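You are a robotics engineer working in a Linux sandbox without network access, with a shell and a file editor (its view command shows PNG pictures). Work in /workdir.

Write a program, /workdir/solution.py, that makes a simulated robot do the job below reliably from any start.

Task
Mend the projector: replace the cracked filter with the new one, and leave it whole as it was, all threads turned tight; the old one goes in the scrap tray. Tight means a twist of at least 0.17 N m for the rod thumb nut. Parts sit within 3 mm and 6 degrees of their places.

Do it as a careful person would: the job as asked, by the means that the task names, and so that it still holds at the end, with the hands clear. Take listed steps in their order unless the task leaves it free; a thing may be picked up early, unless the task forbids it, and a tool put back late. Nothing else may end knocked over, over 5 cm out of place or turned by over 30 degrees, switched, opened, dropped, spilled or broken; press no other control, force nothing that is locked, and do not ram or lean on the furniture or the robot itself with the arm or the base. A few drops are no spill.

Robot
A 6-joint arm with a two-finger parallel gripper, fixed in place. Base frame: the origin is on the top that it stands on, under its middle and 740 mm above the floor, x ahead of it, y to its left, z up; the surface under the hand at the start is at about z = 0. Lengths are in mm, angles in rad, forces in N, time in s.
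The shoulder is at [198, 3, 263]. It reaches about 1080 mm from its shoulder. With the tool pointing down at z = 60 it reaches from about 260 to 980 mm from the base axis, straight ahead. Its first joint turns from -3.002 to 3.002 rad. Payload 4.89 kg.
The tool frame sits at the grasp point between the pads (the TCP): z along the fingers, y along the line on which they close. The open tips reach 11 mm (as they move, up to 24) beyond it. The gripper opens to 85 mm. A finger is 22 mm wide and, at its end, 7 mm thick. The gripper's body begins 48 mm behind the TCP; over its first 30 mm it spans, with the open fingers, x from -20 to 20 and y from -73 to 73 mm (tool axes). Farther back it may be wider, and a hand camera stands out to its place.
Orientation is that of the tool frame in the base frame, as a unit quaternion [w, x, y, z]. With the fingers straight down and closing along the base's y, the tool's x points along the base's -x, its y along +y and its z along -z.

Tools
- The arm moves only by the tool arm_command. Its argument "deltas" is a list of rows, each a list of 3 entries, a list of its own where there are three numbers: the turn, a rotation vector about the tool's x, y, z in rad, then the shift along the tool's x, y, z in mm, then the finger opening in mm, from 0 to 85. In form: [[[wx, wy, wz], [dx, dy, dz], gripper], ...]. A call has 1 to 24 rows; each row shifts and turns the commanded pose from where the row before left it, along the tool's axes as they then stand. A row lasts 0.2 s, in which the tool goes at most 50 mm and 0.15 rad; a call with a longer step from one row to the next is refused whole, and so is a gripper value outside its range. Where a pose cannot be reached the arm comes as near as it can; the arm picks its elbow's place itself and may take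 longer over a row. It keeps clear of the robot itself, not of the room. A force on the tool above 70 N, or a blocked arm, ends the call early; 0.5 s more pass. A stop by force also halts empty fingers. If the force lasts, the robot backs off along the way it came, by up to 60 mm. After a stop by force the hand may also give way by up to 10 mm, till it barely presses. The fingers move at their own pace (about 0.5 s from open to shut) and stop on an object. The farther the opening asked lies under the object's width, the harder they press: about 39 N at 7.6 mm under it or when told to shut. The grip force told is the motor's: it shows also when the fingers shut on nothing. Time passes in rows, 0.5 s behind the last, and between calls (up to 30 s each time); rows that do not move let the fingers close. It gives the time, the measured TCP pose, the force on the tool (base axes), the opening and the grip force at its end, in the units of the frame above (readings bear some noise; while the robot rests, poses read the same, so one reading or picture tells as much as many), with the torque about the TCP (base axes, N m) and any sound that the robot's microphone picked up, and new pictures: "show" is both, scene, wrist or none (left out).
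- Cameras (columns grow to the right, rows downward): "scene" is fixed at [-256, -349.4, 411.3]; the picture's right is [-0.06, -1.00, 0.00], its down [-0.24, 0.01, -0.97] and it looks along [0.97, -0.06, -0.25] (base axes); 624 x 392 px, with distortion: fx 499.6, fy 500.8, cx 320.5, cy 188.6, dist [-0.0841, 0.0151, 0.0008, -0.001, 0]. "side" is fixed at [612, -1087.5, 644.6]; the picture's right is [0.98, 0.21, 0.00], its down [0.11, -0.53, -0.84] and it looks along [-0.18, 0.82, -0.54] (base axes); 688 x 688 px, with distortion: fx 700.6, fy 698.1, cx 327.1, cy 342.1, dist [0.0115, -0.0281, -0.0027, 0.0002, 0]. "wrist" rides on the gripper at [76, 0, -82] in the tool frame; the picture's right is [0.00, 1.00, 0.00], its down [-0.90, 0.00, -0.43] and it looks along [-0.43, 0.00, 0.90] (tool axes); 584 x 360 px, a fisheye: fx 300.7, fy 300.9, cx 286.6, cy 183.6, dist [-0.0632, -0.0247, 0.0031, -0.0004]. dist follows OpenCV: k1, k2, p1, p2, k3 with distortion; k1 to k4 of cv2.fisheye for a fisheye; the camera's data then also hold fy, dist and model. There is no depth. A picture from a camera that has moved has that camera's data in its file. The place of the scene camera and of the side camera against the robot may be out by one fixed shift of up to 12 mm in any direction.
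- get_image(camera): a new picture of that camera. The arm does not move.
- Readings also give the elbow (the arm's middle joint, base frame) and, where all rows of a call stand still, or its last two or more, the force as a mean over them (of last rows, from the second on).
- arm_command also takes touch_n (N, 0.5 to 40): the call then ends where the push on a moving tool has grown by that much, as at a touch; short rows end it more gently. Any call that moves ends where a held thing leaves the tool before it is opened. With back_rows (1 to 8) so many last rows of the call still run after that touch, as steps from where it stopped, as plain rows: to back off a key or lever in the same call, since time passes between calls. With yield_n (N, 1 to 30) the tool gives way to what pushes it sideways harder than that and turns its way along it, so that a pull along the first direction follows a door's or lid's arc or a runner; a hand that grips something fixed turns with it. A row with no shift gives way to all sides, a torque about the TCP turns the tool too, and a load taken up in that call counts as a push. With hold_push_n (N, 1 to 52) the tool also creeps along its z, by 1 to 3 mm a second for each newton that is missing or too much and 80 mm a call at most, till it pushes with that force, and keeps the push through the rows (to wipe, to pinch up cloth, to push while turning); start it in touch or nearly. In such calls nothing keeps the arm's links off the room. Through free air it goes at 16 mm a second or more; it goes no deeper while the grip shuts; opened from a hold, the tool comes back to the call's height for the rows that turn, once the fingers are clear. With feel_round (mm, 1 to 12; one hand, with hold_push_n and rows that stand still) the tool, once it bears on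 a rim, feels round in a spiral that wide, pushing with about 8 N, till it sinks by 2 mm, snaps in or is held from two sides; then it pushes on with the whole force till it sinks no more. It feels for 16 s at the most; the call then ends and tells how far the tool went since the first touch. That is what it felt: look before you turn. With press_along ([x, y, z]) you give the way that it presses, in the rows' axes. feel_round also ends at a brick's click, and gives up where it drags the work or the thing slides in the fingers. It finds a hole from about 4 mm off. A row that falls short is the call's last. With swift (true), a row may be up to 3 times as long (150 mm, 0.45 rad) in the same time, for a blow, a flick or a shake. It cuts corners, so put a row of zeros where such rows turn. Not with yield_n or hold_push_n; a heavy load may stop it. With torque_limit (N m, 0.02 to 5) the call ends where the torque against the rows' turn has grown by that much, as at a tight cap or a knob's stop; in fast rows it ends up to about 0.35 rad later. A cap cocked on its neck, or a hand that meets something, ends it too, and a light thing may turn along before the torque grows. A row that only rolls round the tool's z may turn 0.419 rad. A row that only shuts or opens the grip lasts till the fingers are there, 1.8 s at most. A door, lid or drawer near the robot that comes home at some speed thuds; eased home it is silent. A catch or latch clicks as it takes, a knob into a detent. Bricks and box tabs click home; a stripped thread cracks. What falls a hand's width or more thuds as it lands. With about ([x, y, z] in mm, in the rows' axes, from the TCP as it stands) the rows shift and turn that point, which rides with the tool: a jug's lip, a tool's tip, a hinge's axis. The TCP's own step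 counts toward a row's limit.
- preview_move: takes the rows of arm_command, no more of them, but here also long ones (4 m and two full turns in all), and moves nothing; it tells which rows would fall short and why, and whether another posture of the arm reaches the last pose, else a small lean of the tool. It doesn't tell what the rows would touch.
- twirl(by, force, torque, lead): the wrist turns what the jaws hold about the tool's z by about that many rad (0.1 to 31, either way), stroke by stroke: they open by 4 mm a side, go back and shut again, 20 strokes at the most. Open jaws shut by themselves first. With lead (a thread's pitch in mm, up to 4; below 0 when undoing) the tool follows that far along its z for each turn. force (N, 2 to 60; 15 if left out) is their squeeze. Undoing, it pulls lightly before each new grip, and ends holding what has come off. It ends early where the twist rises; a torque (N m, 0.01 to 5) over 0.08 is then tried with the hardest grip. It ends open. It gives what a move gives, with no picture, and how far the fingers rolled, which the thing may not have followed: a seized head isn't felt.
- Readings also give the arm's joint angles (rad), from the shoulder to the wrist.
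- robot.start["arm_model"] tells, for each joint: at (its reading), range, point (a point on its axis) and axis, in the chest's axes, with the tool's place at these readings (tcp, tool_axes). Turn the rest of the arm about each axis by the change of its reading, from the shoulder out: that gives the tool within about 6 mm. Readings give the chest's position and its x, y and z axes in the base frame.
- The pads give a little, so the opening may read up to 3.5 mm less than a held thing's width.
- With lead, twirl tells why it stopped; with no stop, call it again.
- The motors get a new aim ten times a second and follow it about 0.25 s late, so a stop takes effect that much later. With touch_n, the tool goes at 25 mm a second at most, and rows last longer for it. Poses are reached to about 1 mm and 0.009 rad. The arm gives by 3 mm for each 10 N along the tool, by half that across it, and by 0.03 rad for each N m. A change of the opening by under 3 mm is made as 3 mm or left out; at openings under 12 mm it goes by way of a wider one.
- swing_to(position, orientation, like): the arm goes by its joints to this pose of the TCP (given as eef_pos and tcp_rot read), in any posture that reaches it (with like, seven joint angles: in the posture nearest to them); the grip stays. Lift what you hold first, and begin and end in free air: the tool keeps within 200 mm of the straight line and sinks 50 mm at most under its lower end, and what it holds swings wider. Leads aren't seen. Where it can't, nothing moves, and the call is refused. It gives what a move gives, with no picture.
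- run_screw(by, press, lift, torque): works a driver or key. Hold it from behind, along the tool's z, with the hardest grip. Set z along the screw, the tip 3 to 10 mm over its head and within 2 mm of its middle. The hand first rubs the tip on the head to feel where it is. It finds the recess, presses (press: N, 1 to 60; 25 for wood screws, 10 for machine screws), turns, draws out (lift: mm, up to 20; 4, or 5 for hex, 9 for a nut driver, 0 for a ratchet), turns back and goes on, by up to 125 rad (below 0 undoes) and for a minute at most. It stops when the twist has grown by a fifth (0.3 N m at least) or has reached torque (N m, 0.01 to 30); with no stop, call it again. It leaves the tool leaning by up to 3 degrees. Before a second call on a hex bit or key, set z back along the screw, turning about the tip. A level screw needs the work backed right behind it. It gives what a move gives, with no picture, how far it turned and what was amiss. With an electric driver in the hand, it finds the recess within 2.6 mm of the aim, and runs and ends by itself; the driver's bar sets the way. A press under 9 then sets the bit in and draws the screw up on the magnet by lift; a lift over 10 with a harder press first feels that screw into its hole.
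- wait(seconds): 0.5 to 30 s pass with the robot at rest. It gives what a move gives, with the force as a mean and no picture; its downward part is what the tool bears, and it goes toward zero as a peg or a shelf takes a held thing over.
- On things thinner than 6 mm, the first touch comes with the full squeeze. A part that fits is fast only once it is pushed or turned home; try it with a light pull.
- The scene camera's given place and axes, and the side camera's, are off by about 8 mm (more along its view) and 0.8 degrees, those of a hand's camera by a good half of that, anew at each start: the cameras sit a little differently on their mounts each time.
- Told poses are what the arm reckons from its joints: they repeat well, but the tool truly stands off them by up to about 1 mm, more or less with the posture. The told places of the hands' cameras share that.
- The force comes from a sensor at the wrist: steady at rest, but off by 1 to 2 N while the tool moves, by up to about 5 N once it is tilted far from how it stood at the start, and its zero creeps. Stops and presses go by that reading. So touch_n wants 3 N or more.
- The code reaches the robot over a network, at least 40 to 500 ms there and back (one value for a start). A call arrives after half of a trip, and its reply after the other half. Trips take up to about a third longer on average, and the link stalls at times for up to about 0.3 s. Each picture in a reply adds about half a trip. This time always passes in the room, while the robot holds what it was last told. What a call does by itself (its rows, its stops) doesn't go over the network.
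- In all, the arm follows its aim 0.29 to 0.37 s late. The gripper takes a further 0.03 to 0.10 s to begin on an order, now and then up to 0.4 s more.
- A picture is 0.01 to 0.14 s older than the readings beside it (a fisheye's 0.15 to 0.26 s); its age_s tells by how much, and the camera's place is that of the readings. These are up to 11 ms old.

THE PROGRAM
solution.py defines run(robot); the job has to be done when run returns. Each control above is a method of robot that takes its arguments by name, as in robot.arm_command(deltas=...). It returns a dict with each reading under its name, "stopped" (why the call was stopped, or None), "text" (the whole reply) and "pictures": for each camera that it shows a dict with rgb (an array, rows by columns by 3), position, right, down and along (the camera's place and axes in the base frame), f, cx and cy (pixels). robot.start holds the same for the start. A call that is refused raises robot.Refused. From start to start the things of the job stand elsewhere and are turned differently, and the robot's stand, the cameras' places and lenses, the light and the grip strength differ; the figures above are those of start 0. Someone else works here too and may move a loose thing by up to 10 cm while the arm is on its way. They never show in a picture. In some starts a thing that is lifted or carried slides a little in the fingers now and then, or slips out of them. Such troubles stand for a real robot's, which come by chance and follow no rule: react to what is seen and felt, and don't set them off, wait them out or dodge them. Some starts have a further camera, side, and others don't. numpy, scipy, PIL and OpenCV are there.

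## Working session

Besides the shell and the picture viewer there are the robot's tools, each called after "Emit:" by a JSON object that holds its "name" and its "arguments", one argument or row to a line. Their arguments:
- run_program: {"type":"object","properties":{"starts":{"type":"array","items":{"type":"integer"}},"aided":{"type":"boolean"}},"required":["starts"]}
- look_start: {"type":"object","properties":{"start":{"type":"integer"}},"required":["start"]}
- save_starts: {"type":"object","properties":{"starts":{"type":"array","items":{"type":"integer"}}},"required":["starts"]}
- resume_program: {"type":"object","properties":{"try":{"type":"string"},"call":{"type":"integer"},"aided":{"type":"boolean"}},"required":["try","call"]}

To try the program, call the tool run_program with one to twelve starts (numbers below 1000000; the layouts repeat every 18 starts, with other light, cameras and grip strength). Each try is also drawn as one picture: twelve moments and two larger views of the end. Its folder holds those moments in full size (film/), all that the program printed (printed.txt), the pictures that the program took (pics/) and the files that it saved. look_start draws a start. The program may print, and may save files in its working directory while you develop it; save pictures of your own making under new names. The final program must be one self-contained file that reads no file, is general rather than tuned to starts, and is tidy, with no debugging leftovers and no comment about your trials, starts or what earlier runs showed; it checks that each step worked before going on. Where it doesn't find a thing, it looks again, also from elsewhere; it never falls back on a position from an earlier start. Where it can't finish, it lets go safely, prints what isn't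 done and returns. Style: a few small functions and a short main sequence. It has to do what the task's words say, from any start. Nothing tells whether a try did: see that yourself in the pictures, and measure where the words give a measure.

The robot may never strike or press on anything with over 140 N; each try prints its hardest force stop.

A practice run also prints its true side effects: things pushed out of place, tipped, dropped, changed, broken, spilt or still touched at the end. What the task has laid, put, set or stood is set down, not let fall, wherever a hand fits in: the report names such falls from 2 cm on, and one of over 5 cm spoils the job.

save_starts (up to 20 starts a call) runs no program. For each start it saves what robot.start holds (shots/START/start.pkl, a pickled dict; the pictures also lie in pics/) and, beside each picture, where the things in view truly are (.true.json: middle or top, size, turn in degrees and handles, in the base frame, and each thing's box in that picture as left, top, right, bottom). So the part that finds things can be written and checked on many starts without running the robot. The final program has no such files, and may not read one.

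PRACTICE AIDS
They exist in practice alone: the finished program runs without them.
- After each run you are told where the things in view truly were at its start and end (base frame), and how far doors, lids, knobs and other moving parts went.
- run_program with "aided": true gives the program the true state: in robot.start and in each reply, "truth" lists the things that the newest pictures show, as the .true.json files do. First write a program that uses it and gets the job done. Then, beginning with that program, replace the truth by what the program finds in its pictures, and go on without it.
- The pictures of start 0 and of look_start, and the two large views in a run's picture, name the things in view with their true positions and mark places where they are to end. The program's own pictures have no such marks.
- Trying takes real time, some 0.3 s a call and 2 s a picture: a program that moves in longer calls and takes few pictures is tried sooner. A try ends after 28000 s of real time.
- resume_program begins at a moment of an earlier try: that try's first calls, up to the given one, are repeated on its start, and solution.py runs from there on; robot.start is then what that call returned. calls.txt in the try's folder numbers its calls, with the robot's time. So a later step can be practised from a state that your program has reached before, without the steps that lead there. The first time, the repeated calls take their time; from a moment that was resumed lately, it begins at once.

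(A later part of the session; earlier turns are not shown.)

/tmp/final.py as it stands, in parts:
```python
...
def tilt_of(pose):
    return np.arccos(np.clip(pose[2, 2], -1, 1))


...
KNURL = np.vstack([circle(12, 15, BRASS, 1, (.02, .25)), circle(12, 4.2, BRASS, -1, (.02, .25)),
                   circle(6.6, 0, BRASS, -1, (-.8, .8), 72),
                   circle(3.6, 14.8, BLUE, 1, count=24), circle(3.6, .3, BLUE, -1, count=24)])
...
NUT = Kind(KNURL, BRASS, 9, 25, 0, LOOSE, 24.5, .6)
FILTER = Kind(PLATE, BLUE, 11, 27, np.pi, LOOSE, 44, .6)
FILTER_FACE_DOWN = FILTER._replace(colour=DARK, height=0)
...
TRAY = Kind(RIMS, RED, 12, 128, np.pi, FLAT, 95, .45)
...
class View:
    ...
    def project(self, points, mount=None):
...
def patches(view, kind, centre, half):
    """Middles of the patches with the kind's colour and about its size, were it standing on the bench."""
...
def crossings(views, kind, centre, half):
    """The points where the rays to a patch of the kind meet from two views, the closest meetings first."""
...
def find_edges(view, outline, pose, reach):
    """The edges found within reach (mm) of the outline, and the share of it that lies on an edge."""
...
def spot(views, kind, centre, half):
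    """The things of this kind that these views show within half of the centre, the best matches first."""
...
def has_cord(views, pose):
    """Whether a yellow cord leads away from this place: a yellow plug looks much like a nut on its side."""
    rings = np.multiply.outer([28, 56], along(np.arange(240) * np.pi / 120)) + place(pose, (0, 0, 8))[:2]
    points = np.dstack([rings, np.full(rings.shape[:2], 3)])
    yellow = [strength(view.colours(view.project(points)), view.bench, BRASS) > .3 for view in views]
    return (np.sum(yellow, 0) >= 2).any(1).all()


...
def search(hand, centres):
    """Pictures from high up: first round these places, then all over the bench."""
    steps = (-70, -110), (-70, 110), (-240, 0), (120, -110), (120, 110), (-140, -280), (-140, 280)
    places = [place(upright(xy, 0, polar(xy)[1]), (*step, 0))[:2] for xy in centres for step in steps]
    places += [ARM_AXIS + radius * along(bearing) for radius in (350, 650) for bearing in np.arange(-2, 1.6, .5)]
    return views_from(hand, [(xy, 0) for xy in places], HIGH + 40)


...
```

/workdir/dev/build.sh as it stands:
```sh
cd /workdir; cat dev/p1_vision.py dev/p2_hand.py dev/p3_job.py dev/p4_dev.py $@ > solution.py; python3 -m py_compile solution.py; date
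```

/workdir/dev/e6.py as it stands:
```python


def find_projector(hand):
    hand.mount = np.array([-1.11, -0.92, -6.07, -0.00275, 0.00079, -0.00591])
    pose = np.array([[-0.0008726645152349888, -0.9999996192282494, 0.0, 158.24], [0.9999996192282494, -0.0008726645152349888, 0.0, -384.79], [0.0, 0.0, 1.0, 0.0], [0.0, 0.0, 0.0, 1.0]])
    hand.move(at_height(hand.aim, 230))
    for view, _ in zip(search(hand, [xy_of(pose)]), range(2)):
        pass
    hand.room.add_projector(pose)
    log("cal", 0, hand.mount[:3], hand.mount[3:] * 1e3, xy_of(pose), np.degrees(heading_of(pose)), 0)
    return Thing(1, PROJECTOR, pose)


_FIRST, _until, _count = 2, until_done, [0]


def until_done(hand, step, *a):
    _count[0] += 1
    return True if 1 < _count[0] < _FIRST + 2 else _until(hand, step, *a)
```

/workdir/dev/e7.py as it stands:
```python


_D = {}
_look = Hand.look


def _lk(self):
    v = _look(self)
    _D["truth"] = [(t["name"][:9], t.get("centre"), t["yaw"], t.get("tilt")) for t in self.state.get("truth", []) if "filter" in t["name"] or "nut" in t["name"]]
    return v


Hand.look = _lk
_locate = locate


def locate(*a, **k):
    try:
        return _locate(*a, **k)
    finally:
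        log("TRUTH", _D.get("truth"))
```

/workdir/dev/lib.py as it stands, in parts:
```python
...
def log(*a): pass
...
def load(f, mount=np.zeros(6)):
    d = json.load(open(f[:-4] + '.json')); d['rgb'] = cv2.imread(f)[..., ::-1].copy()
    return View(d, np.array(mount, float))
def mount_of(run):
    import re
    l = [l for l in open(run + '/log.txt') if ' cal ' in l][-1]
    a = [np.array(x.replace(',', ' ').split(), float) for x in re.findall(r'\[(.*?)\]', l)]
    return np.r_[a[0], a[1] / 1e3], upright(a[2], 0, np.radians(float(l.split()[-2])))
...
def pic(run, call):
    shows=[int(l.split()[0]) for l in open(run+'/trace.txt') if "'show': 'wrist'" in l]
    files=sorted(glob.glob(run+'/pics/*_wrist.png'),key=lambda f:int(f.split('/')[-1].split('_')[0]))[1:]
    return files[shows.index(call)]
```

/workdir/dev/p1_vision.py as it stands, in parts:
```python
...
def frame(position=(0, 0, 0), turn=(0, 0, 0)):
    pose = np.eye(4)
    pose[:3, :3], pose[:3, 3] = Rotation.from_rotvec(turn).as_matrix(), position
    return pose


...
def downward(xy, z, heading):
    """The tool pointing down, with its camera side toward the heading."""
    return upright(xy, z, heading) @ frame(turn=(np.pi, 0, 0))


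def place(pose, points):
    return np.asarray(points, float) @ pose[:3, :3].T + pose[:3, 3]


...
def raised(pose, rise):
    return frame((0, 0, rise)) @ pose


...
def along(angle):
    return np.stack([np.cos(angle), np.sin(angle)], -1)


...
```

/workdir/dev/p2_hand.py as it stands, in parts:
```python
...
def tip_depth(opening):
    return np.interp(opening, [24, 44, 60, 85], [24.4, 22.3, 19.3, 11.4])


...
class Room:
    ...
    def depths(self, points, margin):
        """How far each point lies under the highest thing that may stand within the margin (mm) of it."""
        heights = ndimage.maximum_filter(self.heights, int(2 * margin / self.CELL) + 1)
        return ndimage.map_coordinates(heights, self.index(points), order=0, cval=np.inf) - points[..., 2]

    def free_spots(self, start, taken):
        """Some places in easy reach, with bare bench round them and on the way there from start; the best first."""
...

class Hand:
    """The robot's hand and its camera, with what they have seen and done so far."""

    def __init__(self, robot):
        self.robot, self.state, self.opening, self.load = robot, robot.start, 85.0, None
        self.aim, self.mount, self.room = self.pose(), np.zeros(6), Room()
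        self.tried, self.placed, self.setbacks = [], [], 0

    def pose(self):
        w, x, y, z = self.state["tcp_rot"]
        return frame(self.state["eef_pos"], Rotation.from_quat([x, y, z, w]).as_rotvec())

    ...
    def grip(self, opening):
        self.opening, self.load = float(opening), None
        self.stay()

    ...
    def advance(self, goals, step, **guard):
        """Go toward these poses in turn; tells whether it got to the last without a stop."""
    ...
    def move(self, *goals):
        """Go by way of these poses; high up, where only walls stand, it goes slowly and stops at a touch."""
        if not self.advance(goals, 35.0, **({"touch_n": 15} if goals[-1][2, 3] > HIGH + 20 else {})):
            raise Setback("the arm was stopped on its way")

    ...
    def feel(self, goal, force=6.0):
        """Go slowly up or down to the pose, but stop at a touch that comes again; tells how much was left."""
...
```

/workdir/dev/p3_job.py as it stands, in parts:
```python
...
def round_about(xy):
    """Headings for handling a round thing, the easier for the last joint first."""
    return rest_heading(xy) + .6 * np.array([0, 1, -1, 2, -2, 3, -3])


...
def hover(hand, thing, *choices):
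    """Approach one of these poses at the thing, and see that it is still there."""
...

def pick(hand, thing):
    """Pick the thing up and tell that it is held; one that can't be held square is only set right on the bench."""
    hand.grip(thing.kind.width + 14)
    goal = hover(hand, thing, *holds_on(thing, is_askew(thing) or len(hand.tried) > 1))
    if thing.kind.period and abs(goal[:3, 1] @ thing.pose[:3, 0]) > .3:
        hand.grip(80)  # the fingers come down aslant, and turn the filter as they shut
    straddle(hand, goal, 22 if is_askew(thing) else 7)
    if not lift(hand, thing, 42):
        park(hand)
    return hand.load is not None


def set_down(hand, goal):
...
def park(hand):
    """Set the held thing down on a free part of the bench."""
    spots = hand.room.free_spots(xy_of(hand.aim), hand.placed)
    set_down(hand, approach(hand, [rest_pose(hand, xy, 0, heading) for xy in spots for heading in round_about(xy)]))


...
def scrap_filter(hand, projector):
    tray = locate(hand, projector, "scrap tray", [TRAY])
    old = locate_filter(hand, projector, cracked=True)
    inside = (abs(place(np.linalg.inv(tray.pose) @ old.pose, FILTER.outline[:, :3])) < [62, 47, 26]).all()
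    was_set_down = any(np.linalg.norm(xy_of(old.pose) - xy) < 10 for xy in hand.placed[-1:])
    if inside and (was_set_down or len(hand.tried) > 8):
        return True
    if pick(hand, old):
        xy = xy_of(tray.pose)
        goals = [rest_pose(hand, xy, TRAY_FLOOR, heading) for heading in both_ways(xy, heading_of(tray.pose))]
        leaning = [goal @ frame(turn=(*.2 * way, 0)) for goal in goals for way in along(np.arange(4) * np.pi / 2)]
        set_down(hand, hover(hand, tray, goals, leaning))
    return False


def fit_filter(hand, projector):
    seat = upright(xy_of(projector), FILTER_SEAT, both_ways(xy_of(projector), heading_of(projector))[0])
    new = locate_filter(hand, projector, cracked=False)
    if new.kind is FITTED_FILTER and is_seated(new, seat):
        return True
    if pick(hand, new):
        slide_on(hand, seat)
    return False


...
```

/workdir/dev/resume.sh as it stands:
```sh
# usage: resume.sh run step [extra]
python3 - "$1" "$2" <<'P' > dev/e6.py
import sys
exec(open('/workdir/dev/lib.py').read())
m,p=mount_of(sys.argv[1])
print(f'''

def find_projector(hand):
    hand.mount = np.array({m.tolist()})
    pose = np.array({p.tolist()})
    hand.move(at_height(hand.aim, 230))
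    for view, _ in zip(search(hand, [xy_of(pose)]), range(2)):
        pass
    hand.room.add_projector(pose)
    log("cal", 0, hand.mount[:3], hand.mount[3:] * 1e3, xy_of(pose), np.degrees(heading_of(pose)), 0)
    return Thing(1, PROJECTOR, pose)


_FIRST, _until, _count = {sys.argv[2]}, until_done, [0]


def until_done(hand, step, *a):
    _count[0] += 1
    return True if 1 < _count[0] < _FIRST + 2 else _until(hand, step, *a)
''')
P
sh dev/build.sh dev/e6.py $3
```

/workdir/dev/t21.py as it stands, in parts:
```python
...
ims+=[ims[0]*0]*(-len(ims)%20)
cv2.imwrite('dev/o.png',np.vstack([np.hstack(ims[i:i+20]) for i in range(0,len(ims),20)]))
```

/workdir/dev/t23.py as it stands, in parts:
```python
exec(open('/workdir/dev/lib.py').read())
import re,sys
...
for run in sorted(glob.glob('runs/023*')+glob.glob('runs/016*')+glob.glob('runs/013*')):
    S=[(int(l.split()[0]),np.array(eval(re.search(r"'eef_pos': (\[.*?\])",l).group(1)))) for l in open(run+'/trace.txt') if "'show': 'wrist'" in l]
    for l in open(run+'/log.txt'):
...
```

View /workdir/runs/026_start126/film.png

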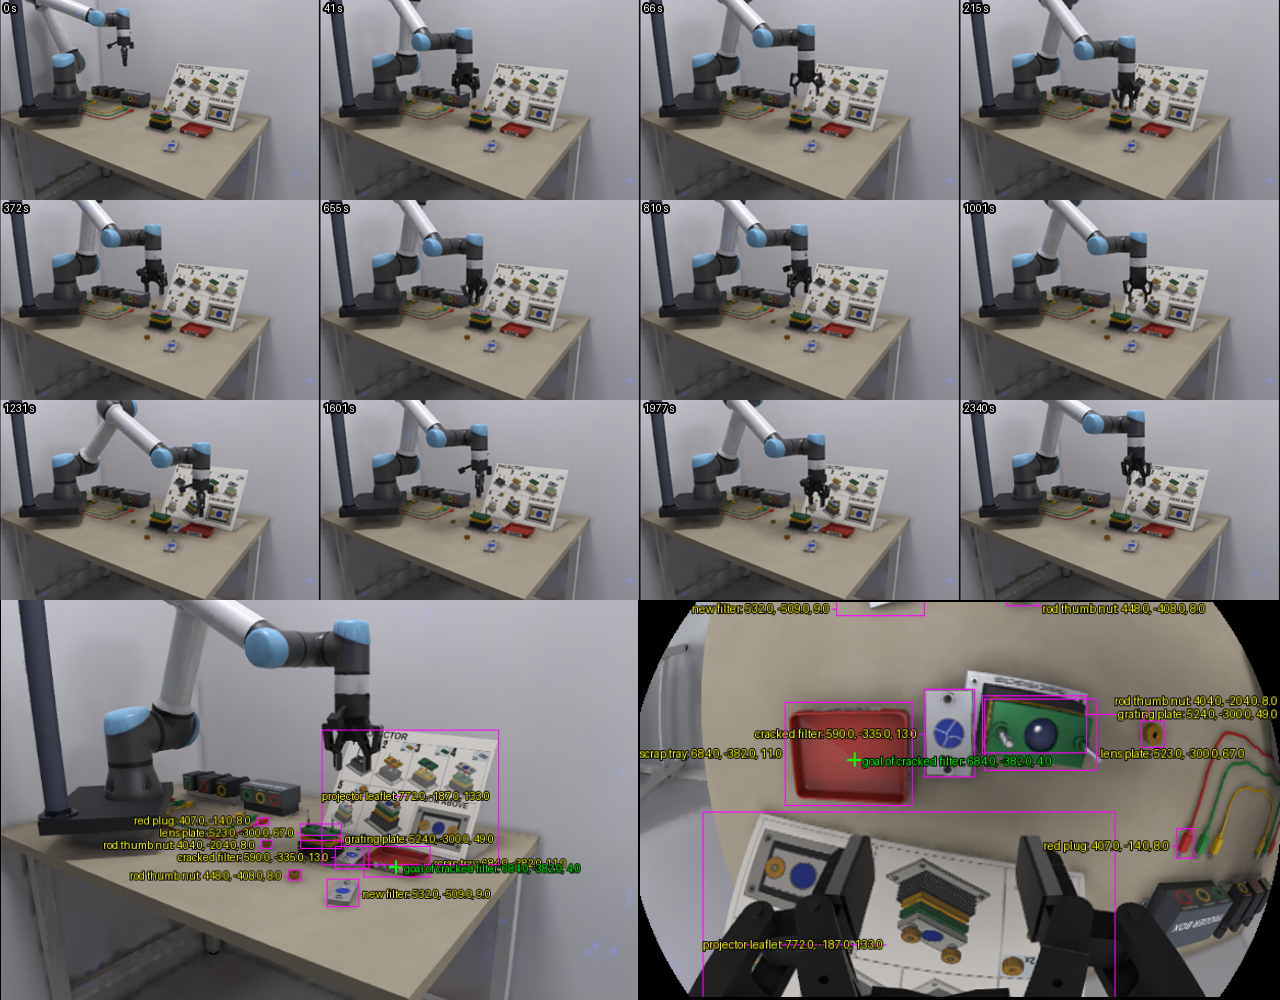

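```bash
cd /workdir; cp solution.py dev/final_026.py; cp dev/p1_vision.py dev/v5_p1.py; cp dev/p2_hand.py dev/v5_p2.py; cp dev/p3_job.py dev/v5_p3.py; ls runs/026_start126/pics | wc -l; ls runs/026_start126/pics | head -70 | tr '\n' ' '; sed -n 100,200p runs/026_start126/calls.txt | tr '\n' ';'
```

```text
582
000_scene.json 000_scene.png 000_side.json 000_side.png 000_wrist.json 000_wrist.png 006_wrist.json 006_wrist.png 009_wrist.json 009_wrist.png 013_wrist.json 013_wrist.png 017_wrist.json 017_wrist.png 020_wrist.json 020_wrist.png 024_wrist.json 024_wrist.png 028_wrist.json 028_wrist.png 031_wrist.json 031_wrist.png 035_wrist.json 035_wrist.png 039_wrist.json 039_wrist.png 042_wrist.json 042_wrist.png 046_wrist.json 046_wrist.png 075_wrist.json 075_wrist.png 079_wrist.json 079_wrist.png 082_wrist.json 082_wrist.png 085_wrist.json 085_wrist.png 088_wrist.json 088_wrist.png 092_wrist.json 092_wrist.png 1001_wrist.json 1001_wrist.png 1004_wrist.json 1004_wrist.png 1013_wrist.json 1013_wrist.png 1016_wrist.json 1016_wrist.png 1019_wrist.json 1019_wrist.png 1022_wrist.json 1022_wrist.png 1025_wrist.json 1025_wrist.png 1028_wrist.json 1028_wrist.png 1031_wrist.json 1031_wrist.png 1034_wrist.json 1034_wrist.png 1037_wrist.json 1037_wrist.png 1043_wrist.json 1043_wrist.png 1053_wrist.json 1053_wrist.png 1056_wrist.json 1056_wrist.png 100 681.4 s arm_command;101 682.4 s arm_command;102 682.9 s preview_move;103 686.2 s arm_command;104 687.2 s arm_command;105 687.5 s preview_move;106 690.5 s arm_command;107 691.4 s arm_command;108 691.7 s preview_move;109 693.9 s arm_command;110 694.9 s arm_command;111 695.4 s preview_move;112 699.6 s arm_command;113 700.5 s arm_command;114 700.9 s preview_move;115 703.8 s arm_command;116 704.8 s arm_command;117 705.1 s preview_move;118 708.1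 s arm_command;119 709.0 s arm_command;120 710.6 s arm_command;121 710.8 s preview_move;122 714.1 s arm_command;123 715.1 s arm_command;124 716.2 s arm_command;125 719.2 s arm_command;126 720.3 s arm_command;127 723.3 s arm_command;128 723.5 s preview_move;129 725.3 s arm_command;130 725.5 s preview_move;131 727.9 s arm_command;132 728.8 s arm_command;133 729.1 s preview_move;134 732.1 s arm_command;135 733.1 s arm_command;136 733.6 s preview_move;137 736.5 s arm_command;138 737.5 s arm_command;139 738.4 s preview_move;140 743.3 s arm_command;141 744.3 s arm_command;142 744.6 s preview_move;143 747.6 s arm_command;144 748.5 s arm_command;145 748.9 s preview_move;146 751.8 s arm_command;147 752.8 s arm_command;148 753.6 s preview_move;149 758.5 s arm_command;150 759.5 s arm_command;151 759.8 s preview_move;152 762.8 s arm_command;153 763.7 s arm_command;154 764.0 s preview_move;155 767.0 s arm_command;156 768.0 s arm_command;157 776.0 s arm_command;158 776.2 s preview_move;159 777.9 s arm_command;160 778.9 s arm_command;161 780.0 s arm_command;162 781.0 s arm_command;163 781.9 s arm_command;164 782.9 s arm_command;165 784.5 s arm_command;166 785.7 s arm_command;167 786.9 s arm_command;168 787.0 s preview_move;169 791.6 s arm_command;170 792.6 s arm_command;171 792.9 s preview_move;172 796.6 s arm_command;173 797.6 s arm_command;174 797.9 s preview_move;175 800.1 s arm_command;176 801.0 s arm_command;177 801.6 s preview_move;178 805.8 s arm_command;179 806.9 s arm_command;180 807.2 s preview_move;181 810.1 s arm_command;182 811.1 s arm_command;183 811.4 s preview_move;184 814.4 s arm_command;185 815.4 s arm_command;186 816.0 s preview_move;187 821.4 s arm_command;188 822.4 s arm_command;189 822.7 s preview_move;190 825.6 s arm_command;191 826.6 s arm_command;192 826.9 s preview_move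;193 829.9 s arm_command;194 830.9 s arm_command;195 832.2 s preview_move;196 836.5 s arm_command;197 837.5 s arm_command;198 837.8 s preview_move;199 840.8 s arm_command;200 842.1 s arm_command;
```

```bash
cd /workdir; python3 - <<'E'
import glob,re,numpy as np
A=[]
for f in sorted(glob.glob('runs/0[12]*/log.txt')):
    if int(f[5:8])<14: continue
    kind=None;cost=None
    for l in open(f):
        if ' seen ' in l and 'SETB' not in l: kind=re.search(r'(NUT|FILTER_FACE_DOWN|FILTER|TRAY)',l).group(1); z=re.findall(r'\[(.*?)\]',l)[:2]
        if ' on rods FITTED' in l: kind='FIT'; z=''
        if ' costs ' in l and kind and cost is None: cost=float(l.split()[-1]); call=l.split()[0]
        if cost is not None and (' grip ' in l or 'SETBACK' in l):
            A.append((cost,kind,f[5:-8],call,z,l.strip().split(' ',2)[2][:40])); kind=None; cost=None
A.sort(key=lambda a:-a[0])
for a in A[:45]: print(a)
print(len(A)); print('failed low:'); 
for a in A[45:]:
    if 'SETB' in a[-1]: print(a)
E
sh dev/resume.sh runs/024_start114 2 dev/e7.py >/dev/null; cat dev/e4.py; ls runs | tail -30 | tr '\n' ' '
```

```text
(6.01, 'NUT', '016_start29', '#2927', ['  65.69 -365.45   11.19', ' 87.62 -21.65'], 'SETBACK the place is out of reach')
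(5.71, 'NUT', '016_start29', '#2817', ['  65.37 -365.45   11.86', ' 87.93 -19.83'], 'SETBACK the place is out of reach')
(5.41, 'NUT', '016_start29', '#2707', ['  65.04 -365.42   11.74', ' 87.59 -18.34'], 'SETBACK the place is out of reach')
(5.11, 'NUT', '016_start29', '#2597', ['  65.48 -365.5    12.23', ' 87.75 -18.94'], 'SETBACK the place is out of reach')
(4.81, 'NUT', '016_start29', '#2426', ['  65.09 -365.3    12.14', ' 87.71 -19.04'], 'SETBACK the place is out of reach')
(4.51, 'NUT', '016_start29', '#2316', ['  65.11 -365.33   12.05', ' 87.58 -19.8 '], 'SETBACK the place is out of reach')
(4.21, 'NUT', '016_start29', '#2206', ['  65.17 -365.36   11.94', ' 87.81 -18.33'], 'SETBACK the place is out of reach')
(3.91, 'NUT', '016_start29', '#2096', ['  65.21 -365.27   11.64', ' 87.7  -21.16'], 'SETBACK the place is out of reach')
(3.61, 'NUT', '016_start29', '#1986', ['  65.32 -365.3    11.99', ' 87.57 -21.72'], 'SETBACK the place is out of reach')
(3.48, 'FILTER', '016_start28', '#1587', ['  26.94 -410.31    0.03', ' 0.23 61.17'], 'SETBACK the place is out of reach')
(3.33, 'FILTER', '016_start28', '#1525', ['  27.03 -410.27   -0.08', ' 0.24 61.15'], 'SETBACK the place is out of reach')
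(3.31, 'NUT', '016_start29', '#1876', ['  65.51 -365.36   11.33', ' 87.67 -21.53'], 'SETBACK the place is out of reach')
(3.18, 'FILTER', '016_start28', '#1463', ['  26.82 -410.26    0.02', ' 0.31 61.17'], 'SETBACK the place is out of reach')
(3.03, 'FILTER', '016_start28', '#1401', ['  27.04 -410.24    0.04', ' 0.37 61.15'], 'SETBACK the place is out of reach')
(3.01, 'NUT', '016_start29', '#1766', ['  65.18 -365.18   11.56', ' 87.38 -19.59'], 'SETBACK the place is out of reach')
(2.88, 'FILTER', '016_start28', '#1339', ['  26.96 -410.31    0.18', ' 0.17 61.17'], 'SETBACK the place is out of reach')
(2.73, 'FILTER', '016_start28', '#1277', ['  26.96 -410.29    0.  ', ' 0.12 61.16'], 'SETBACK the place is out of reach')
(2.71, 'NUT', '016_start29', '#1656', ['  65.   -365.27   11.48', ' 87.92 -18.74'], 'SETBACK the place is out of reach')
(2.58, 'FILTER', '016_start28', '#1215', ['  26.99 -410.41   -0.16', ' 0.07 61.22'], 'SETBACK the place is out of reach')
(2.43, 'FILTER', '016_start28', '#1153', ['  26.83 -410.24   -0.31', ' 0.26 61.23'], 'SETBACK the place is out of reach')
(2.41, 'NUT', '016_start29', '#1546', ['  65.2  -365.32   11.36', ' 88.   -18.13'], 'SETBACK the place is out of reach')
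(2.28, 'FILTER', '016_start28', '#1091', ['  26.89 -410.4     0.12', ' 0.23 61.23'], 'SETBACK the place is out of reach')
(2.25, 'NUT', '014_start32', '#1041', ['336.    65.16  -0.66', '5.32 0.25'], 'grip 24.4 40.6 [0.0, 0.1, 0.2]')
(2.13, 'FILTER', '016_start28', '#1029', ['  26.94 -410.36   -0.3 ', ' 0.17 61.22'], 'SETBACK the place is out of reach')
(2.11, 'NUT', '016_start29', '#1436', ['  65.35 -365.49   11.76', ' 87.59 -21.24'], 'SETBACK the place is out of reach')
(1.98, 'FILTER', '016_start28', '#967', ['  26.95 -410.35    0.02', ' 0.23 61.27'], 'SETBACK the place is out of reach')
(1.83, 'FILTER', '016_start28', '#905', ['  26.82 -410.3    -0.07', ' 0.35 61.3 '], 'SETBACK the place is out of reach')
(1.81, 'NUT', '016_start29', '#1326', ['  65.02 -365.15   11.57', ' 87.63 -18.03'], 'SETBACK the place is out of reach')
(1.8, 'NUT', '014_start32', '#896', ['335.72  65.17  -0.22', '5.22 0.14'], 'SETBACK the place is out of reach')
(1.68, 'FILTER', '016_start28', '#843', ['  26.75 -410.32   -0.12', ' 0.21 61.18'], 'SETBACK the place is out of reach')
(1.53, 'FILTER', '016_start28', '#781', ['  26.79 -410.19    0.06', ' 0.28 61.2 '], 'SETBACK the place is out of reach')
(1.52, 'FILTER', '024_start114', '#221', [' 592.48 -247.72   -0.02', '  0.08 146.11'], 'grip 43.9 29.1 [-0.3, -0.6, 0.1]')
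(1.51, 'NUT', '016_start29', '#1216', ['  65.18 -365.38   11.96', ' 87.74 -19.76'], 'SETBACK the place is out of reach')
(1.5, 'FILTER', '014_start24', '#181', [' 593.91 -250.1    -0.08', '  0.28 145.87'], 'grip 44.0 34.7 [-0.3, -0.4, 1.0]')
(1.38, 'FILTER', '016_start28', '#719', ['  26.83 -410.36    0.01', ' 0.11 61.26'], 'SETBACK the place is out of reach')
(1.35, 'NUT', '014_start32', '#751', ['335.21  64.88  -0.43', '1.99 0.23'], 'SETBACK the place is out of reach')
(1.23, 'FILTER', '016_start28', '#657', ['  27.08 -410.26    0.25', ' 0.17 61.24'], 'SETBACK the place is out of reach')
(1.21, 'NUT', '016_start29', '#1106', ['  65.38 -365.38   11.71', ' 88.04 -19.22'], 'SETBACK the place is out of reach')
(1.08, 'FILTER', '016_start28', '#595', ['  26.84 -410.13    0.23', ' 0.16 61.23'], 'SETBACK the place is out of reach')
(0.93, 'FILTER', '016_start28', '#533', ['  26.9  -410.24    0.15', ' 0.2 61.2'], 'SETBACK the place is out of reach')
(0.91, 'NUT', '016_start29', '#996', ['  65.43 -365.4    11.4 ', ' 87.9  -21.02'], 'SETBACK the place is out of reach')
(0.9, 'NUT', '014_start32', '#606', ['335.59  64.79  -0.37', '2.46 0.14'], 'SETBACK the place is out of reach')
(0.78, 'FILTER', '016_start28', '#471', ['  26.84 -410.38   -0.13', ' 0.2  61.24'], 'SETBACK the place is out of reach')
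(0.78, 'NUT', '023_start105', '#512', ['160.7  233.73   9.85', '84.21 34.72'], 'grip 0.0 35.2 [0.9, 0.5, -0.1]')
(0.65, 'FILTER', '016_start28', '#409', ['  26.97 -410.29    0.07', ' 0.17 61.19'], 'SETBACK the place is out of reach')
265
failed low:
(0.61, 'NUT', '016_start29', '#886', ['  65.05 -365.28   11.63', ' 87.71 -19.28'], 'SETBACK the place is out of reach')
(0.5, 'FILTER', '016_start28', '#347', ['  26.85 -410.43    0.13', ' 0.28 61.26'], 'SETBACK the place is out of reach')
(0.47, 'NUT', '016_start29', '#2500', ['323.23 102.38   8.03', '88.18 -1.53'], 'SETBACK the thing is not where it was se')
(0.45, 'NUT', '014_start32', '#461', ['335.39  64.69  -0.13', ' 2.03 -0.3 '], 'SETBACK the place is out of reach')
(0.35, 'FILTER', '016_start28', '#285', ['  26.89 -410.18   -0.18', ' 0.2  61.27'], 'SETBACK the place is out of reach')
(0.35, 'FILTER', '017_start28', '#96', ['  26.92 -410.15    0.31', ' 0.08 61.2 '], 'SETBACK the place is out of reach')
(0.35, 'FILTER', '017_start28', '#1436', ['  27.01 -410.31    0.05', ' 0.19 61.28'], 'SETBACK the place is out of reach')
(0.35, 'FILTER', '017_start28', '#1570', ['  27.04 -410.41   -0.14', ' 0.13 61.21'], 'SETBACK the place is out of reach')
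(0.35, 'FILTER', '017_start28', '#1704', ['  26.95 -410.34    0.1 ', ' 0.04 61.17'], 'SETBACK the place is out of reach')
(0.35, 'FILTER', '017_start28', '#1838', ['  27.03 -410.27   -0.1 ', ' 0.06 61.33'], 'SETBACK the place is out of reach')
(0.35, 'FILTER', '018_start28', '#85', ['  26.87 -410.22    0.08', ' 0.2  61.25'], 'SETBACK the fingers met something')
(0.35, 'FILTER', '018_start28', '#179', ['  26.84 -410.19    0.04', ' 0.37 61.29'], 'SETBACK something is in the way')
(0.35, 'FILTER', '018_start28', '#304', ['  26.87 -410.22    0.05', ' 0.31 61.23'], 'SETBACK the fingers met something')
(0.33, 'FILTER', '017_start28', '#230', ['  26.88 -410.32    0.3 ', ' 0.2  61.15'], 'SETBACK the place is out of reach')
(0.33, 'FILTER', '017_start28', '#364', ['  27.01 -410.3    -0.03', ' 0.2  61.18'], 'SETBACK the place is out of reach')
(0.33, 'FILTER', '017_start28', '#498', ['  26.97 -410.28   -0.08', ' 0.04 61.23'], 'SETBACK the place is out of reach')
(0.33, 'FILTER', '017_start28', '#632', ['  26.99 -410.29   -0.14', ' 0.11 61.16'], 'SETBACK the place is out of reach')
(0.33, 'FILTER', '017_start28', '#766', ['  26.96 -410.31   -0.18', ' 0.23 61.25'], 'SETBACK the place is out of reach')
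(0.33, 'FILTER', '017_start28', '#900', ['  26.94 -410.27   -0.04', ' 0.13 61.17'], 'SETBACK the place is out of reach')
(0.33, 'FILTER', '017_start28', '#1034', ['  26.86 -410.23    0.03', ' 0.11 61.22'], 'SETBACK the place is out of reach')
(0.33, 'FILTER', '017_start28', '#1168', ['  26.94 -410.23   -0.06', ' 0.08 61.27'], 'SETBACK the place is out of reach')
(0.33, 'FILTER', '017_start28', '#1302', ['  26.92 -410.35    0.25', ' 0.19 61.15'], 'SETBACK the place is out of reach')
(0.33, 'FILTER', '017_start28', '#1972', ['  26.83 -410.26    0.02', ' 0.08 61.2 '], 'SETBACK the place is out of reach')
(0.33, 'FILTER', '017_start28', '#2106', ['  26.92 -410.19    0.24', ' 0.25 61.2 '], 'SETBACK the place is out of reach')
(0.33, 'FILTER', '017_start28', '#2240', ['  26.89 -410.29   -0.14', ' 0.09 61.2 '], 'SETBACK the place is out of reach')
(0.33, 'FILTER', '017_start28', '#2374', ['  26.96 -410.39    0.09', ' 0.11 61.22'], 'SETBACK the place is out of reach')
(0.33, 'FILTER', '017_start28', '#2776', ['  26.81 -410.33   -0.21', ' 0.27 61.26'], 'SETBACK the place is out of reach')
(0.33, 'FILTER', '017_start28', '#3044', ['  27.   -410.33   -0.15', ' 0.03 61.19'], 'SETBACK the place is out of reach')
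(0.32, 'FILTER', '017_start28', '#2508', ['  26.84 -410.21    0.15', ' 0.12 61.25'], 'SETBACK the place is out of reach')
(0.32, 'FILTER', '017_start28', '#2642', ['  26.88 -410.34   -0.08', ' 0.18 61.09'], 'SETBACK the place is out of reach')
(0.32, 'FILTER', '017_start28', '#2910', ['  26.97 -410.2     0.07', ' 0.15 61.16'], 'SETBACK the place is out of reach')
(0.32, 'FILTER', '017_start28', '#3178', ['  26.96 -410.25   -0.06', ' 0.32 61.15'], 'SETBACK the place is out of reach')
(0.31, 'NUT', '016_start29', '#776', ['  65.14 -365.42   12.28', ' 87.95 -19.49'], 'SETBACK the place is out of reach')
(0.26, 'NUT', '016_start32', '#293', ['474.62 -95.32  11.18', '  91.74 -118.11'], 'SETBACK the thing is not where it was se')
(0.2, 'FILTER', '016_start28', '#223', ['  26.81 -410.28   -0.31', ' 0.23 61.22'], 'SETBACK the place is out of reach')
(0.2, 'FILTER', '023_start107', '#185', ['932.48 160.7   -0.11', ' 0.24 28.59'], 'SETBACK the thing is not where it was se')
(0.02, 'NUT', '024_start104', '#366', [' 214.62 -302.32   -1.33', ' 1.41 -0.01'], 'SETBACK the thing is not where it was se')
(0.01, 'NUT', '016_start29', '#666', ['  65.31 -365.25   12.12', ' 87.59 -19.42'], 'SETBACK the place is out of reach')
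(0.0, 'NUT', '014_start32', '#316', ['335.7   64.88  -0.58', '2.41 0.12'], 'SETBACK the place is out of reach')
(0.0, 'NUT', '016_start32', '#520', [' 319.32 -235.79   14.55', '178.01 107.83'], 'SETBACK the thing is not where it was se')
(0.0, 'NUT', '016_start32', '#700', [' 245.62 -316.45    0.15', ' 6.35 -0.1 '], 'SETBACK the thing is not where it was se')


# ---- dev: induced drops
import random as _random
_RATE = {True: .7, False: .35}
_rng = _random.Random()
_D = {"left": None, "load": None}
_command = Hand.command


def _cmd(self, rows, **options):
    if self.load is not None and self.load is not _D["load"]:
        _D["load"] = self.load
        _D["left"] = _rng.uniform(55, 300) if _rng.random() < _RATE[self.load.kind.period > 0] and not is_askew(self.load._replace(pose=self.pose() @ self.load.pose)) else None
    if self.load is not None and _D["left"] is not None:
        for i, row in enumerate(rows):
            _D["left"] -= np.linalg.norm(row[1])
            if _D["left"] < 0:
                _D["left"] = None
                rows = rows[:i] + [[r[0], r[1], min(85, self.load.kind.width + 25)] for r in rows[i:i + 2]]
                try:
                    return _command(self, rows, **options)
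                finally:
                    log("INDUCED DROP", self.state["eef_pos"])
    return _command(self, rows, **options)


Hand.command = _cmd
_look = Hand.look


def _lk(self):
    v = _look(self)
    _D["truth"] = [(t["name"][:9], t.get("centre"), t["yaw"], t.get("tilt")) for t in self.state.get("truth", []) if "filter" in t["name"] or "nut" in t["name"]]
    return v


Hand.look = _lk
_locate = locate


def locate(*a, **k):
    try:
        return _locate(*a, **k)
    finally:
        log("TRUTH", _D.get("truth"))
023_start107 023_start108 023_start109 023_start110 023_start111 024_start104 024_start105 024_start112 024_start113 024_start114 024_start115 024_start116 024_start117 024_start118 024_start119 024_start120 024_start125 025_start113 026_start113 026_start117 026_start121 026_start122 026_start123 026_start124 026_start126 026_start127 026_start128 026_start129 026_start131 026_start135 
```

```bash
cd /workdir; python3 - <<'E'
def sub(f,a,b):
    s=open(f).read(); assert s.count(a)==1,(f,a,s.count(a)); open(f,'w').write(s.replace(a,b))
p1,p2,p3='dev/p1_vision.py','dev/p2_hand.py','dev/p3_job.py'
sub(p2,'self.tried, self.placed, self.setbacks = [], [], 0','self.tried, self.placed, self.setbacks, self.misses = [], [], 0, 0')
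sub(p2,'''

class Hand:''','''
    def way_out(self, points, taken):
        """The shift along the bench that takes a thing with these points toward a free spot and past the least."""
        middle, shifts = points[:, :2].mean(0), 80 * along(np.arange(36) * np.pi / 18)
        swept = points[:, None, None, :2] + np.multiply.outer(np.linspace(.2, 1.4, 7), shifts)
        swept = np.insert(swept, 2, 10, axis=-1)
        blocked = sum((self.depths(swept, margin) > 0).mean((0, 1)) for margin in (0, 5, 10, 20))
        beside = sum(np.linalg.norm(middle + shifts - xy, axis=1) for xy in self.free_spots(middle, taken)[:1])
        log("way out", blocked, beside)
        return shifts[np.argmin(blocked + beside / 500)]


class Hand:''')
sub(p3,'''def pick(hand, thing):
    """Pick the thing up and tell that it is held; one that can't be held square is only set right on the bench."""
    hand.grip(thing.kind.width + 14)
''','''def drag_clear(hand, thing):
    """Press on a thing that the fingers can't get round, and slide it out to where it has more room."""
    points = place(thing.pose, thing.kind.outline[:, :3])
    xy, top = place(thing.pose, (0, 0, 6))[:2], points[:, 2].max()
    hand.grip(0)
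    goal = hover(hand, thing, [downward(xy, top, heading) @ frame(turn=(0, lean, 0)) @ frame((0, 0, -tip_depth(0)))
                               for lean, heading in product((0, .3, -.3), round_about(xy))])
    left = hand.feel(raised(goal, -top))
    shift = hand.room.way_out(points, hand.placed)
    log("drag", left, top, shift)
    if 8 < left < top + 5:
        hand.advance([frame((*shift, 0)) @ hand.aim], 4.0, hold_push_n=8)
    log("dragged", hand.state["eef_pos"], hand.state["wrist_force"])
    hand.move(raised(hand.aim, 42))


def pick(hand, thing, may_drag=False):
    """Pick the thing up and tell that it is held; one that is hemmed in or askew is only put to rights."""
    hand.misses += 1
    if may_drag and hand.misses % 3 == 0 and thing.pose[2, 3] < 40:
        drag_clear(hand, thing)
        return False
    hand.grip(thing.kind.width + 14)
''')
sub(p3,'''        park(hand)
    return hand.load is not None
''','''        park(hand)
    hand.misses = 0
    return hand.load is not None
''')
sub(p3,'if pick(hand, old):','if pick(hand, old, may_drag=not inside):')
sub(p3,'if pick(hand, new):','if pick(hand, new, may_drag=True):')
E
sh dev/build.sh
```

```text
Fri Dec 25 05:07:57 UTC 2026
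```

Emit:
{"name": "run_program", "arguments": {
  "starts": [126,122]
}}

```text
start 126: the program ran to its end; ended at 1335 s after 350 calls; force stops 0; side effects: none; picture: runs/027_start126/film.png
truly, at the start (base frame, mm): grating plate middle [524.0, -300.0, 49.0], turned -45.0 degrees; lens plate middle [524.0, -300.0, 67.0], turned -45.0 degrees; new filter middle [532.0, -509.0, 9.0], turned 64.0 degrees; rod thumb nut middle [500.0, -276.0, 102.0], turned -45.0 degrees; rod thumb nut middle [548.0, -324.0, 102.0], turned -45.0 degrees; cracked filter middle [524.0, -300.0, 85.0], turned -45.0 degrees; scrap tray top [676.0, -375.0, 4.0], turned -45.0 degrees; green plug middle [375.0, 20.0, 8.0], turned -45.0 degrees; yellow plug middle [342.0, 53.0, 8.0], turned -45.0 degrees; red plug middle [407.0, -14.0, 8.0], turned -45.0 degrees
truly, at the end (base frame, mm): grating plate middle [524.0, -300.0, 49.0], turned -45.0 degrees; lens plate middle [524.0, -300.0, 67.0], turned -45.0 degrees; new filter middle [524.0, -300.0, 85.0], turned 135.0 degrees; rod thumb nut middle [548.0, -324.0, 101.0], turned -133.0 degrees; rod thumb nut middle [500.0, -276.0, 101.0], turned -75.0 degrees; cracked filter middle [676.0, -374.0, 13.0], turned -45.0 degrees; scrap tray top [676.0, -375.0, 4.0], turned -45.0 degrees; scrap tray middle [676.0, -375.0, 11.0], turned -45.0 degrees; projector leaflet middle [772.0, -187.0, 133.0], turned -50.0 degrees; red plug middle [407.0, -14.0, 8.0], turned -45.0 degrees; green plug middle [375.0, 20.0, 8.0], turned -45.0 degrees; yellow plug middle [342.0, 53.0, 8.0], turned -45.0 degrees
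The projector is mended.

start 122: the program ran to its end; ended at 1750 s after 524 calls; force stops 1, the hardest at 70 N; side effects: none; picture: runs/027_start122/film.png
truly, at the start (base frame, mm): grating plate middle [384.0, -90.0, 49.0], turned -45.0 degrees; lens plate middle [384.0, -90.0, 67.0], turned -45.0 degrees; new filter middle [345.0, -270.0, 9.0], turned 7.0 degrees; rod thumb nut middle [360.0, -66.0, 101.0], turned -45.0 degrees; rod thumb nut middle [408.0, -114.0, 101.0], turned -45.0 degrees; cracked filter middle [384.0, -90.0, 85.0], turned -45.0 degrees; scrap tray top [536.0, -164.0, 4.0], turned -45.0 degrees; projector leaflet middle [601.0, 50.0, 133.0], turned -46.0 degrees; scrap tray middle [536.0, -164.0, 11.0], turned -45.0 degrees
truly, at the end (base frame, mm): grating plate middle [384.0, -90.0, 49.0], turned -45.0 degrees; lens plate middle [384.0, -90.0, 67.0], turned -45.0 degrees; new filter middle [384.0, -90.0, 85.0], turned -45.0 degrees; rod thumb nut middle [360.0, -66.0, 101.0], turned 0.0 degrees; rod thumb nut middle [408.0, -114.0, 101.0], turned 68.0 degrees; cracked filter middle [536.0, -165.0, 13.0], turned -45.0 degrees; scrap tray top [536.0, -164.0, 4.0], turned -45.0 degrees; projector leaflet middle [601.0, 50.0, 133.0], turned -46.0 degrees; scrap tray middle [536.0, -164.0, 11.0], turned -45.0 degrees; green plug middle [235.0, 231.0, 8.0], turned -45.0 degrees; yellow plug middle [201.0, 263.0, 8.0], turned -46.0 degrees
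fit nut: the part could not be lifted
The projector is mended.
```

```bash
cd /workdir; grep -v "travel\|costs\|PREVIEW" runs/027_start122/log.txt | sed 's/array//g' | cut -c1-200 | grep -v "twirl\|on rods" | sed -n '3,12p;34,80p'; ls runs/027_start122/pics | grep png | tr '\n' ' '
```

```text
#27 50s == take_off_nut [-34.0]
#42 79s straddle 0.37 [ 0.05 -0.01 -0.37]
#47 293s grip 24.9 33.6 [0.5, -1.0, -0.3]
#52 306s set down -1.65 [480.0, -305.1, 24.6] 0.94
#54 309s == take_off_nut [-34.0]
#63 324s == take_off_nut [34.0]
#77 351s straddle 0.12 [-0.04 -0.06  0.12]
#82 618s grip 24.9 26.9 [0.5, -1.0, 1.2]
#87 630s set down 0.75 [214.9, -300.6, 27.2] 1.47
#89 632s == take_off_nut [34.0]
#243 914s hover 1.0 [-0.18  0.21  0.28] [ 480.83 -306.75   26.35] [129.12   0.  ]
#247 921s straddle 0.45 [ 0.17 -0.35  0.45]
#248 922s grip 24.9 27.4 [-0.2, -0.3, 0.5]
#252 931s in hand [ 1.08 -0.33 26.69] -0.03 0.97 was [ 0.25  0.09 26.9 ]
#258 939s slide on 0.01 [-0.08  0.43] [-0.4, -1.0, 1.8]
#260 942s == fit_nut [-34.0]
#277 970s straddle 0.1 [0.35 0.49 0.1 ]
#292 1176s == fit_nut [34.0]
#350 1290s seen nut NUT [ 407.5  -114.23  110.96] [167.69   0.06] 0.65 lead [384.3  -90.47]
#404 1370s seen nut NUT [194.94 266.88  13.08] [83.32 49.56] 0.61 lead [199.38 258.28]
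#436 1394s hover 0.92 [-10.15   5.53  15.69] [200.44 261.15  32.36] [151.09   0.  ]
#441 1402s straddle 1.64 [-0.24  0.75  1.64]
#442 1404s STOP stopped in row 1: the force on the tool passed its limit at 70 N (the readings are from after the stop); the commanded pose is now the measured one [200.4, 261.7, 34.7]
#442 1404s grip 33.3 32.8 [-1.0, -2.0, 9.5]
#444 1406s SETBACK the part could not be lifted
#444 1406s == fit_nut [34.0]
#465 1441s seen nut NUT [ 408.21 -114.44   94.03] [  0.6  -62.06] 0.94 lead [452.47 -96.96]
#472 1456s seen nut NUT [ 215.48 -301.12   -1.6 ] [ 2.01 -0.02] 0.99 lead [ 216.04 -300.59]
#477 1471s hover 1.0 [0.65 0.88 2.42] [ 215.63 -300.88   24.75] [94.2  0. ]
#479 1476s straddle 0.35 [ 0.17 -0.12 -0.35]
#480 1478s grip 24.9 33.7 [0.5, -1.2, 2.4]
#485 1490s in hand [ 0.05 -0.43 24.47] -0.05 0.95 was [ 0.   -0.12 25.9 ]
#491 1499s slide on -0.07 [ 0.11 -0.16] [0.2, -1.6, 1.9]
#493 1502s == fit_nut [34.0]
#507 1526s straddle 0.12 [0.26 0.44 0.12]
#522 1747s == withdraw []
000_scene.png 000_side.png 000_wrist.png 004_wrist.png 007_wrist.png 011_wrist.png 015_wrist.png 019_wrist.png 022_wrist.png 026_wrist.png 030_wrist.png 033_wrist.png 038_wrist.png 042_wrist.png 045_wrist.png 073_wrist.png 076_wrist.png 079_wrist.png 083_wrist.png 086_wrist.png 089_wrist.png 115_wrist.png 118_wrist.png 122_wrist.png 125_wrist.png 128_wrist.png 131_wrist.png 134_wrist.png 137_wrist.png 140_wrist.png 145_wrist.png 152_wrist.png 159_wrist.png 162_wrist.png 165_wrist.png 169_wrist.png 172_wrist.png 175_wrist.png 178_wrist.png 181_wrist.png 184_wrist.png 187_wrist.png 191_wrist.png 194_wrist.png 197_wrist.png 200_wrist.png 203_wrist.png 206_wrist.png 209_wrist.png 213_wrist.png 216_wrist.png 219_wrist.png 222_wrist.png 227_wrist.png 235_wrist.png 243_wrist.png 246_wrist.png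 249_wrist.png 252_wrist.png 255_wrist.png 258_wrist.png 262_wrist.png 265_wrist.png 268_wrist.png 272_wrist.png 281_wrist.png 293_wrist.png 296_wrist.png 299_wrist.png 319_wrist.png 322_wrist.png 325_wrist.png 328_wrist.png 331_wrist.png 334_wrist.png 337_wrist.png 340_wrist.png 343_wrist.png 347_wrist.png 351_wrist.png 354_wrist.png 357_wrist.png 360_wrist.png 363_wrist.png 366_wrist.png 369_wrist.png 372_wrist.png 375_wrist.png 378_wrist.png 382_wrist.png 385_wrist.png 388_wrist.png 391_wrist.png 394_wrist.png 397_wrist.png 400_wrist.png 416_wrist.png 431_wrist.png 440_wrist.png 472_wrist.png 486_wrist.png 489_wrist.png 492_wrist.png 496_wrist.png 499_wrist.png 502_wrist.png 506_wrist.png 509_wrist.png 514_wrist.png 522_wrist.png 533_wrist.png 537_wrist.png 540_wrist.png 556_wrist.png 559_wrist.png 562_wrist.png 
```

```bash
cd /workdir; cat > dev/t24.py <<'E'
exec(open('/workdir/dev/lib.py').read())
import re
run='runs/027_start122'
m,p=mount_of(run)
S=[(int(l.split()[0]),np.array(eval(re.search(r"'eef_pos': (\[.*?\])",l).group(1)))) for l in open(run+'/trace.txt') if "'show': 'wrist'" in l]
for c,pos in S:
    if 292<c<480: print(c,pos,end='; ')
print()
rows=[]
for xy,lo,hi in (((215.5,-301),292,440),((215.5,-301),444,475),((199.4,258.3),292,440)):
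    xy=np.array(xy)
    calls=[c for c,pos in S if lo<c<hi and np.linalg.norm(pos[:2]-xy)<60][-4:]
    views=[load(pic(run,c),m) for c in calls]
    print(calls)
    for v in views: print(v.origin,v.bench,patches(v,NUT,xy,89))
    print('cross',crossings(views[:3],NUT,xy,89))
    ts=spot(views[:3],NUT._replace(least=.3),xy,89)
    for t in ts: print(t.share,t.pose[:3,3],np.degrees(tilt_of(t.pose)),[round(find_edges(v,KNURL,t.pose,0)[1],2) for v in views],has_cord(views[:3],t.pose))
    ims=[]
    for v in views:
        c=v.project(np.array([*xy,8.])).astype(int); im=cv2.copyMakeBorder(v.lens['rgb'][..., ::-1],90,90,90,90,0)[c[1]:c[1]+180,c[0]:c[0]+180]
        ims.append(cv2.resize(im,None,fx=2,fy=2))
    rows.append(np.hstack(ims+[np.zeros((360,360,3),np.uint8)]*(4-len(ims))))
cv2.imwrite('dev/o.png',np.vstack(rows))
E
export OMP_NUM_THREADS=1; python3 dev/t24.py
```

```text
295 [360.4 -66.9 174.7]; 298 [360.4 -66.8 174.5]; 301 [360.1 -66.9 175.2]; 304 [ 465.  -102.8  136.4]; 307 [ 465.1 -103.   100. ]; 310 [ 465.1 -102.6  109.2]; 314 [ 216.3 -300.7   99.6]; 317 [ 484.2 -153.9  100.5]; 320 [ 484.2 -153.7  100.3]; 323 [ 484.4 -154.1  116.3]; 326 [ 407.6 -156.4   99.9]; 329 [ 407.7 -156.3  136.7]; 332 [ 407.6 -156.2  136.4]; 335 [ 482.7 -306.3  100. ]; 338 [ 482.7 -306.3   99.7]; 341 [ 482.6 -306.1  100.4]; 344 [383.9 -90.8 136. ]; 347 [383.9 -90.7 108.8]; 350 [383.9 -90.6 136. ]; 353 [ 536.3 -165.   126.9]; 356 [ 536.4 -164.9   99.8]; 359 [ 536.4 -165.2  100.8]; 362 [ 286.7 -176.5  378.5]; 365 [345.9  34.7 379.9]; 380 [257.3 367.8 307.5]; 395 [257.9 368.4 242.2]; 404 [229.  313.  241.3]; 436 [200.4 260.6  74. ]; 450 [360.2 -66.2 175.2]; 453 [360.3 -66.1 175. ]; 456 [360.4 -66.1 174.8]; 459 [452.6 -96.9 137.1]; 462 [452.6 -96.7 100.4]; 465 [453.  -97.1 136.6]; 469 [ 216.1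 -300.5  100.6]; 472 [ 216.1 -300.6  100.5]; 477 [ 215.5 -300.9   66.2]; 
[314]
[ 266.6 -243.3  182.2] [112.36 104.77  89.98] [array([ 215.05, -301.4 ,    9.  ])]
cross []
[469, 472]
[ 248.  -230.5  183. ] [111.97 104.19  89.76] [array([ 215.31, -301.48,    9.  ])]
[ 282.1 -260.6  182.8] [101.56  94.67  81.2 ] [array([ 215. , -300.9,    9. ])]
cross [array([ 215.72, -300.56,   11.  ])]
0.9916666666666667 [ 215.48 -301.1    -1.6 ] 1.9547252719170527 [np.float64(1.0), np.float64(0.98)] False
[436]
[132.9 297.1 157. ] [68.61 63.6  54.05] [array([189.08, 251.55,   9.  ]), array([179.83, 244.56,   9.  ])]
cross []
```

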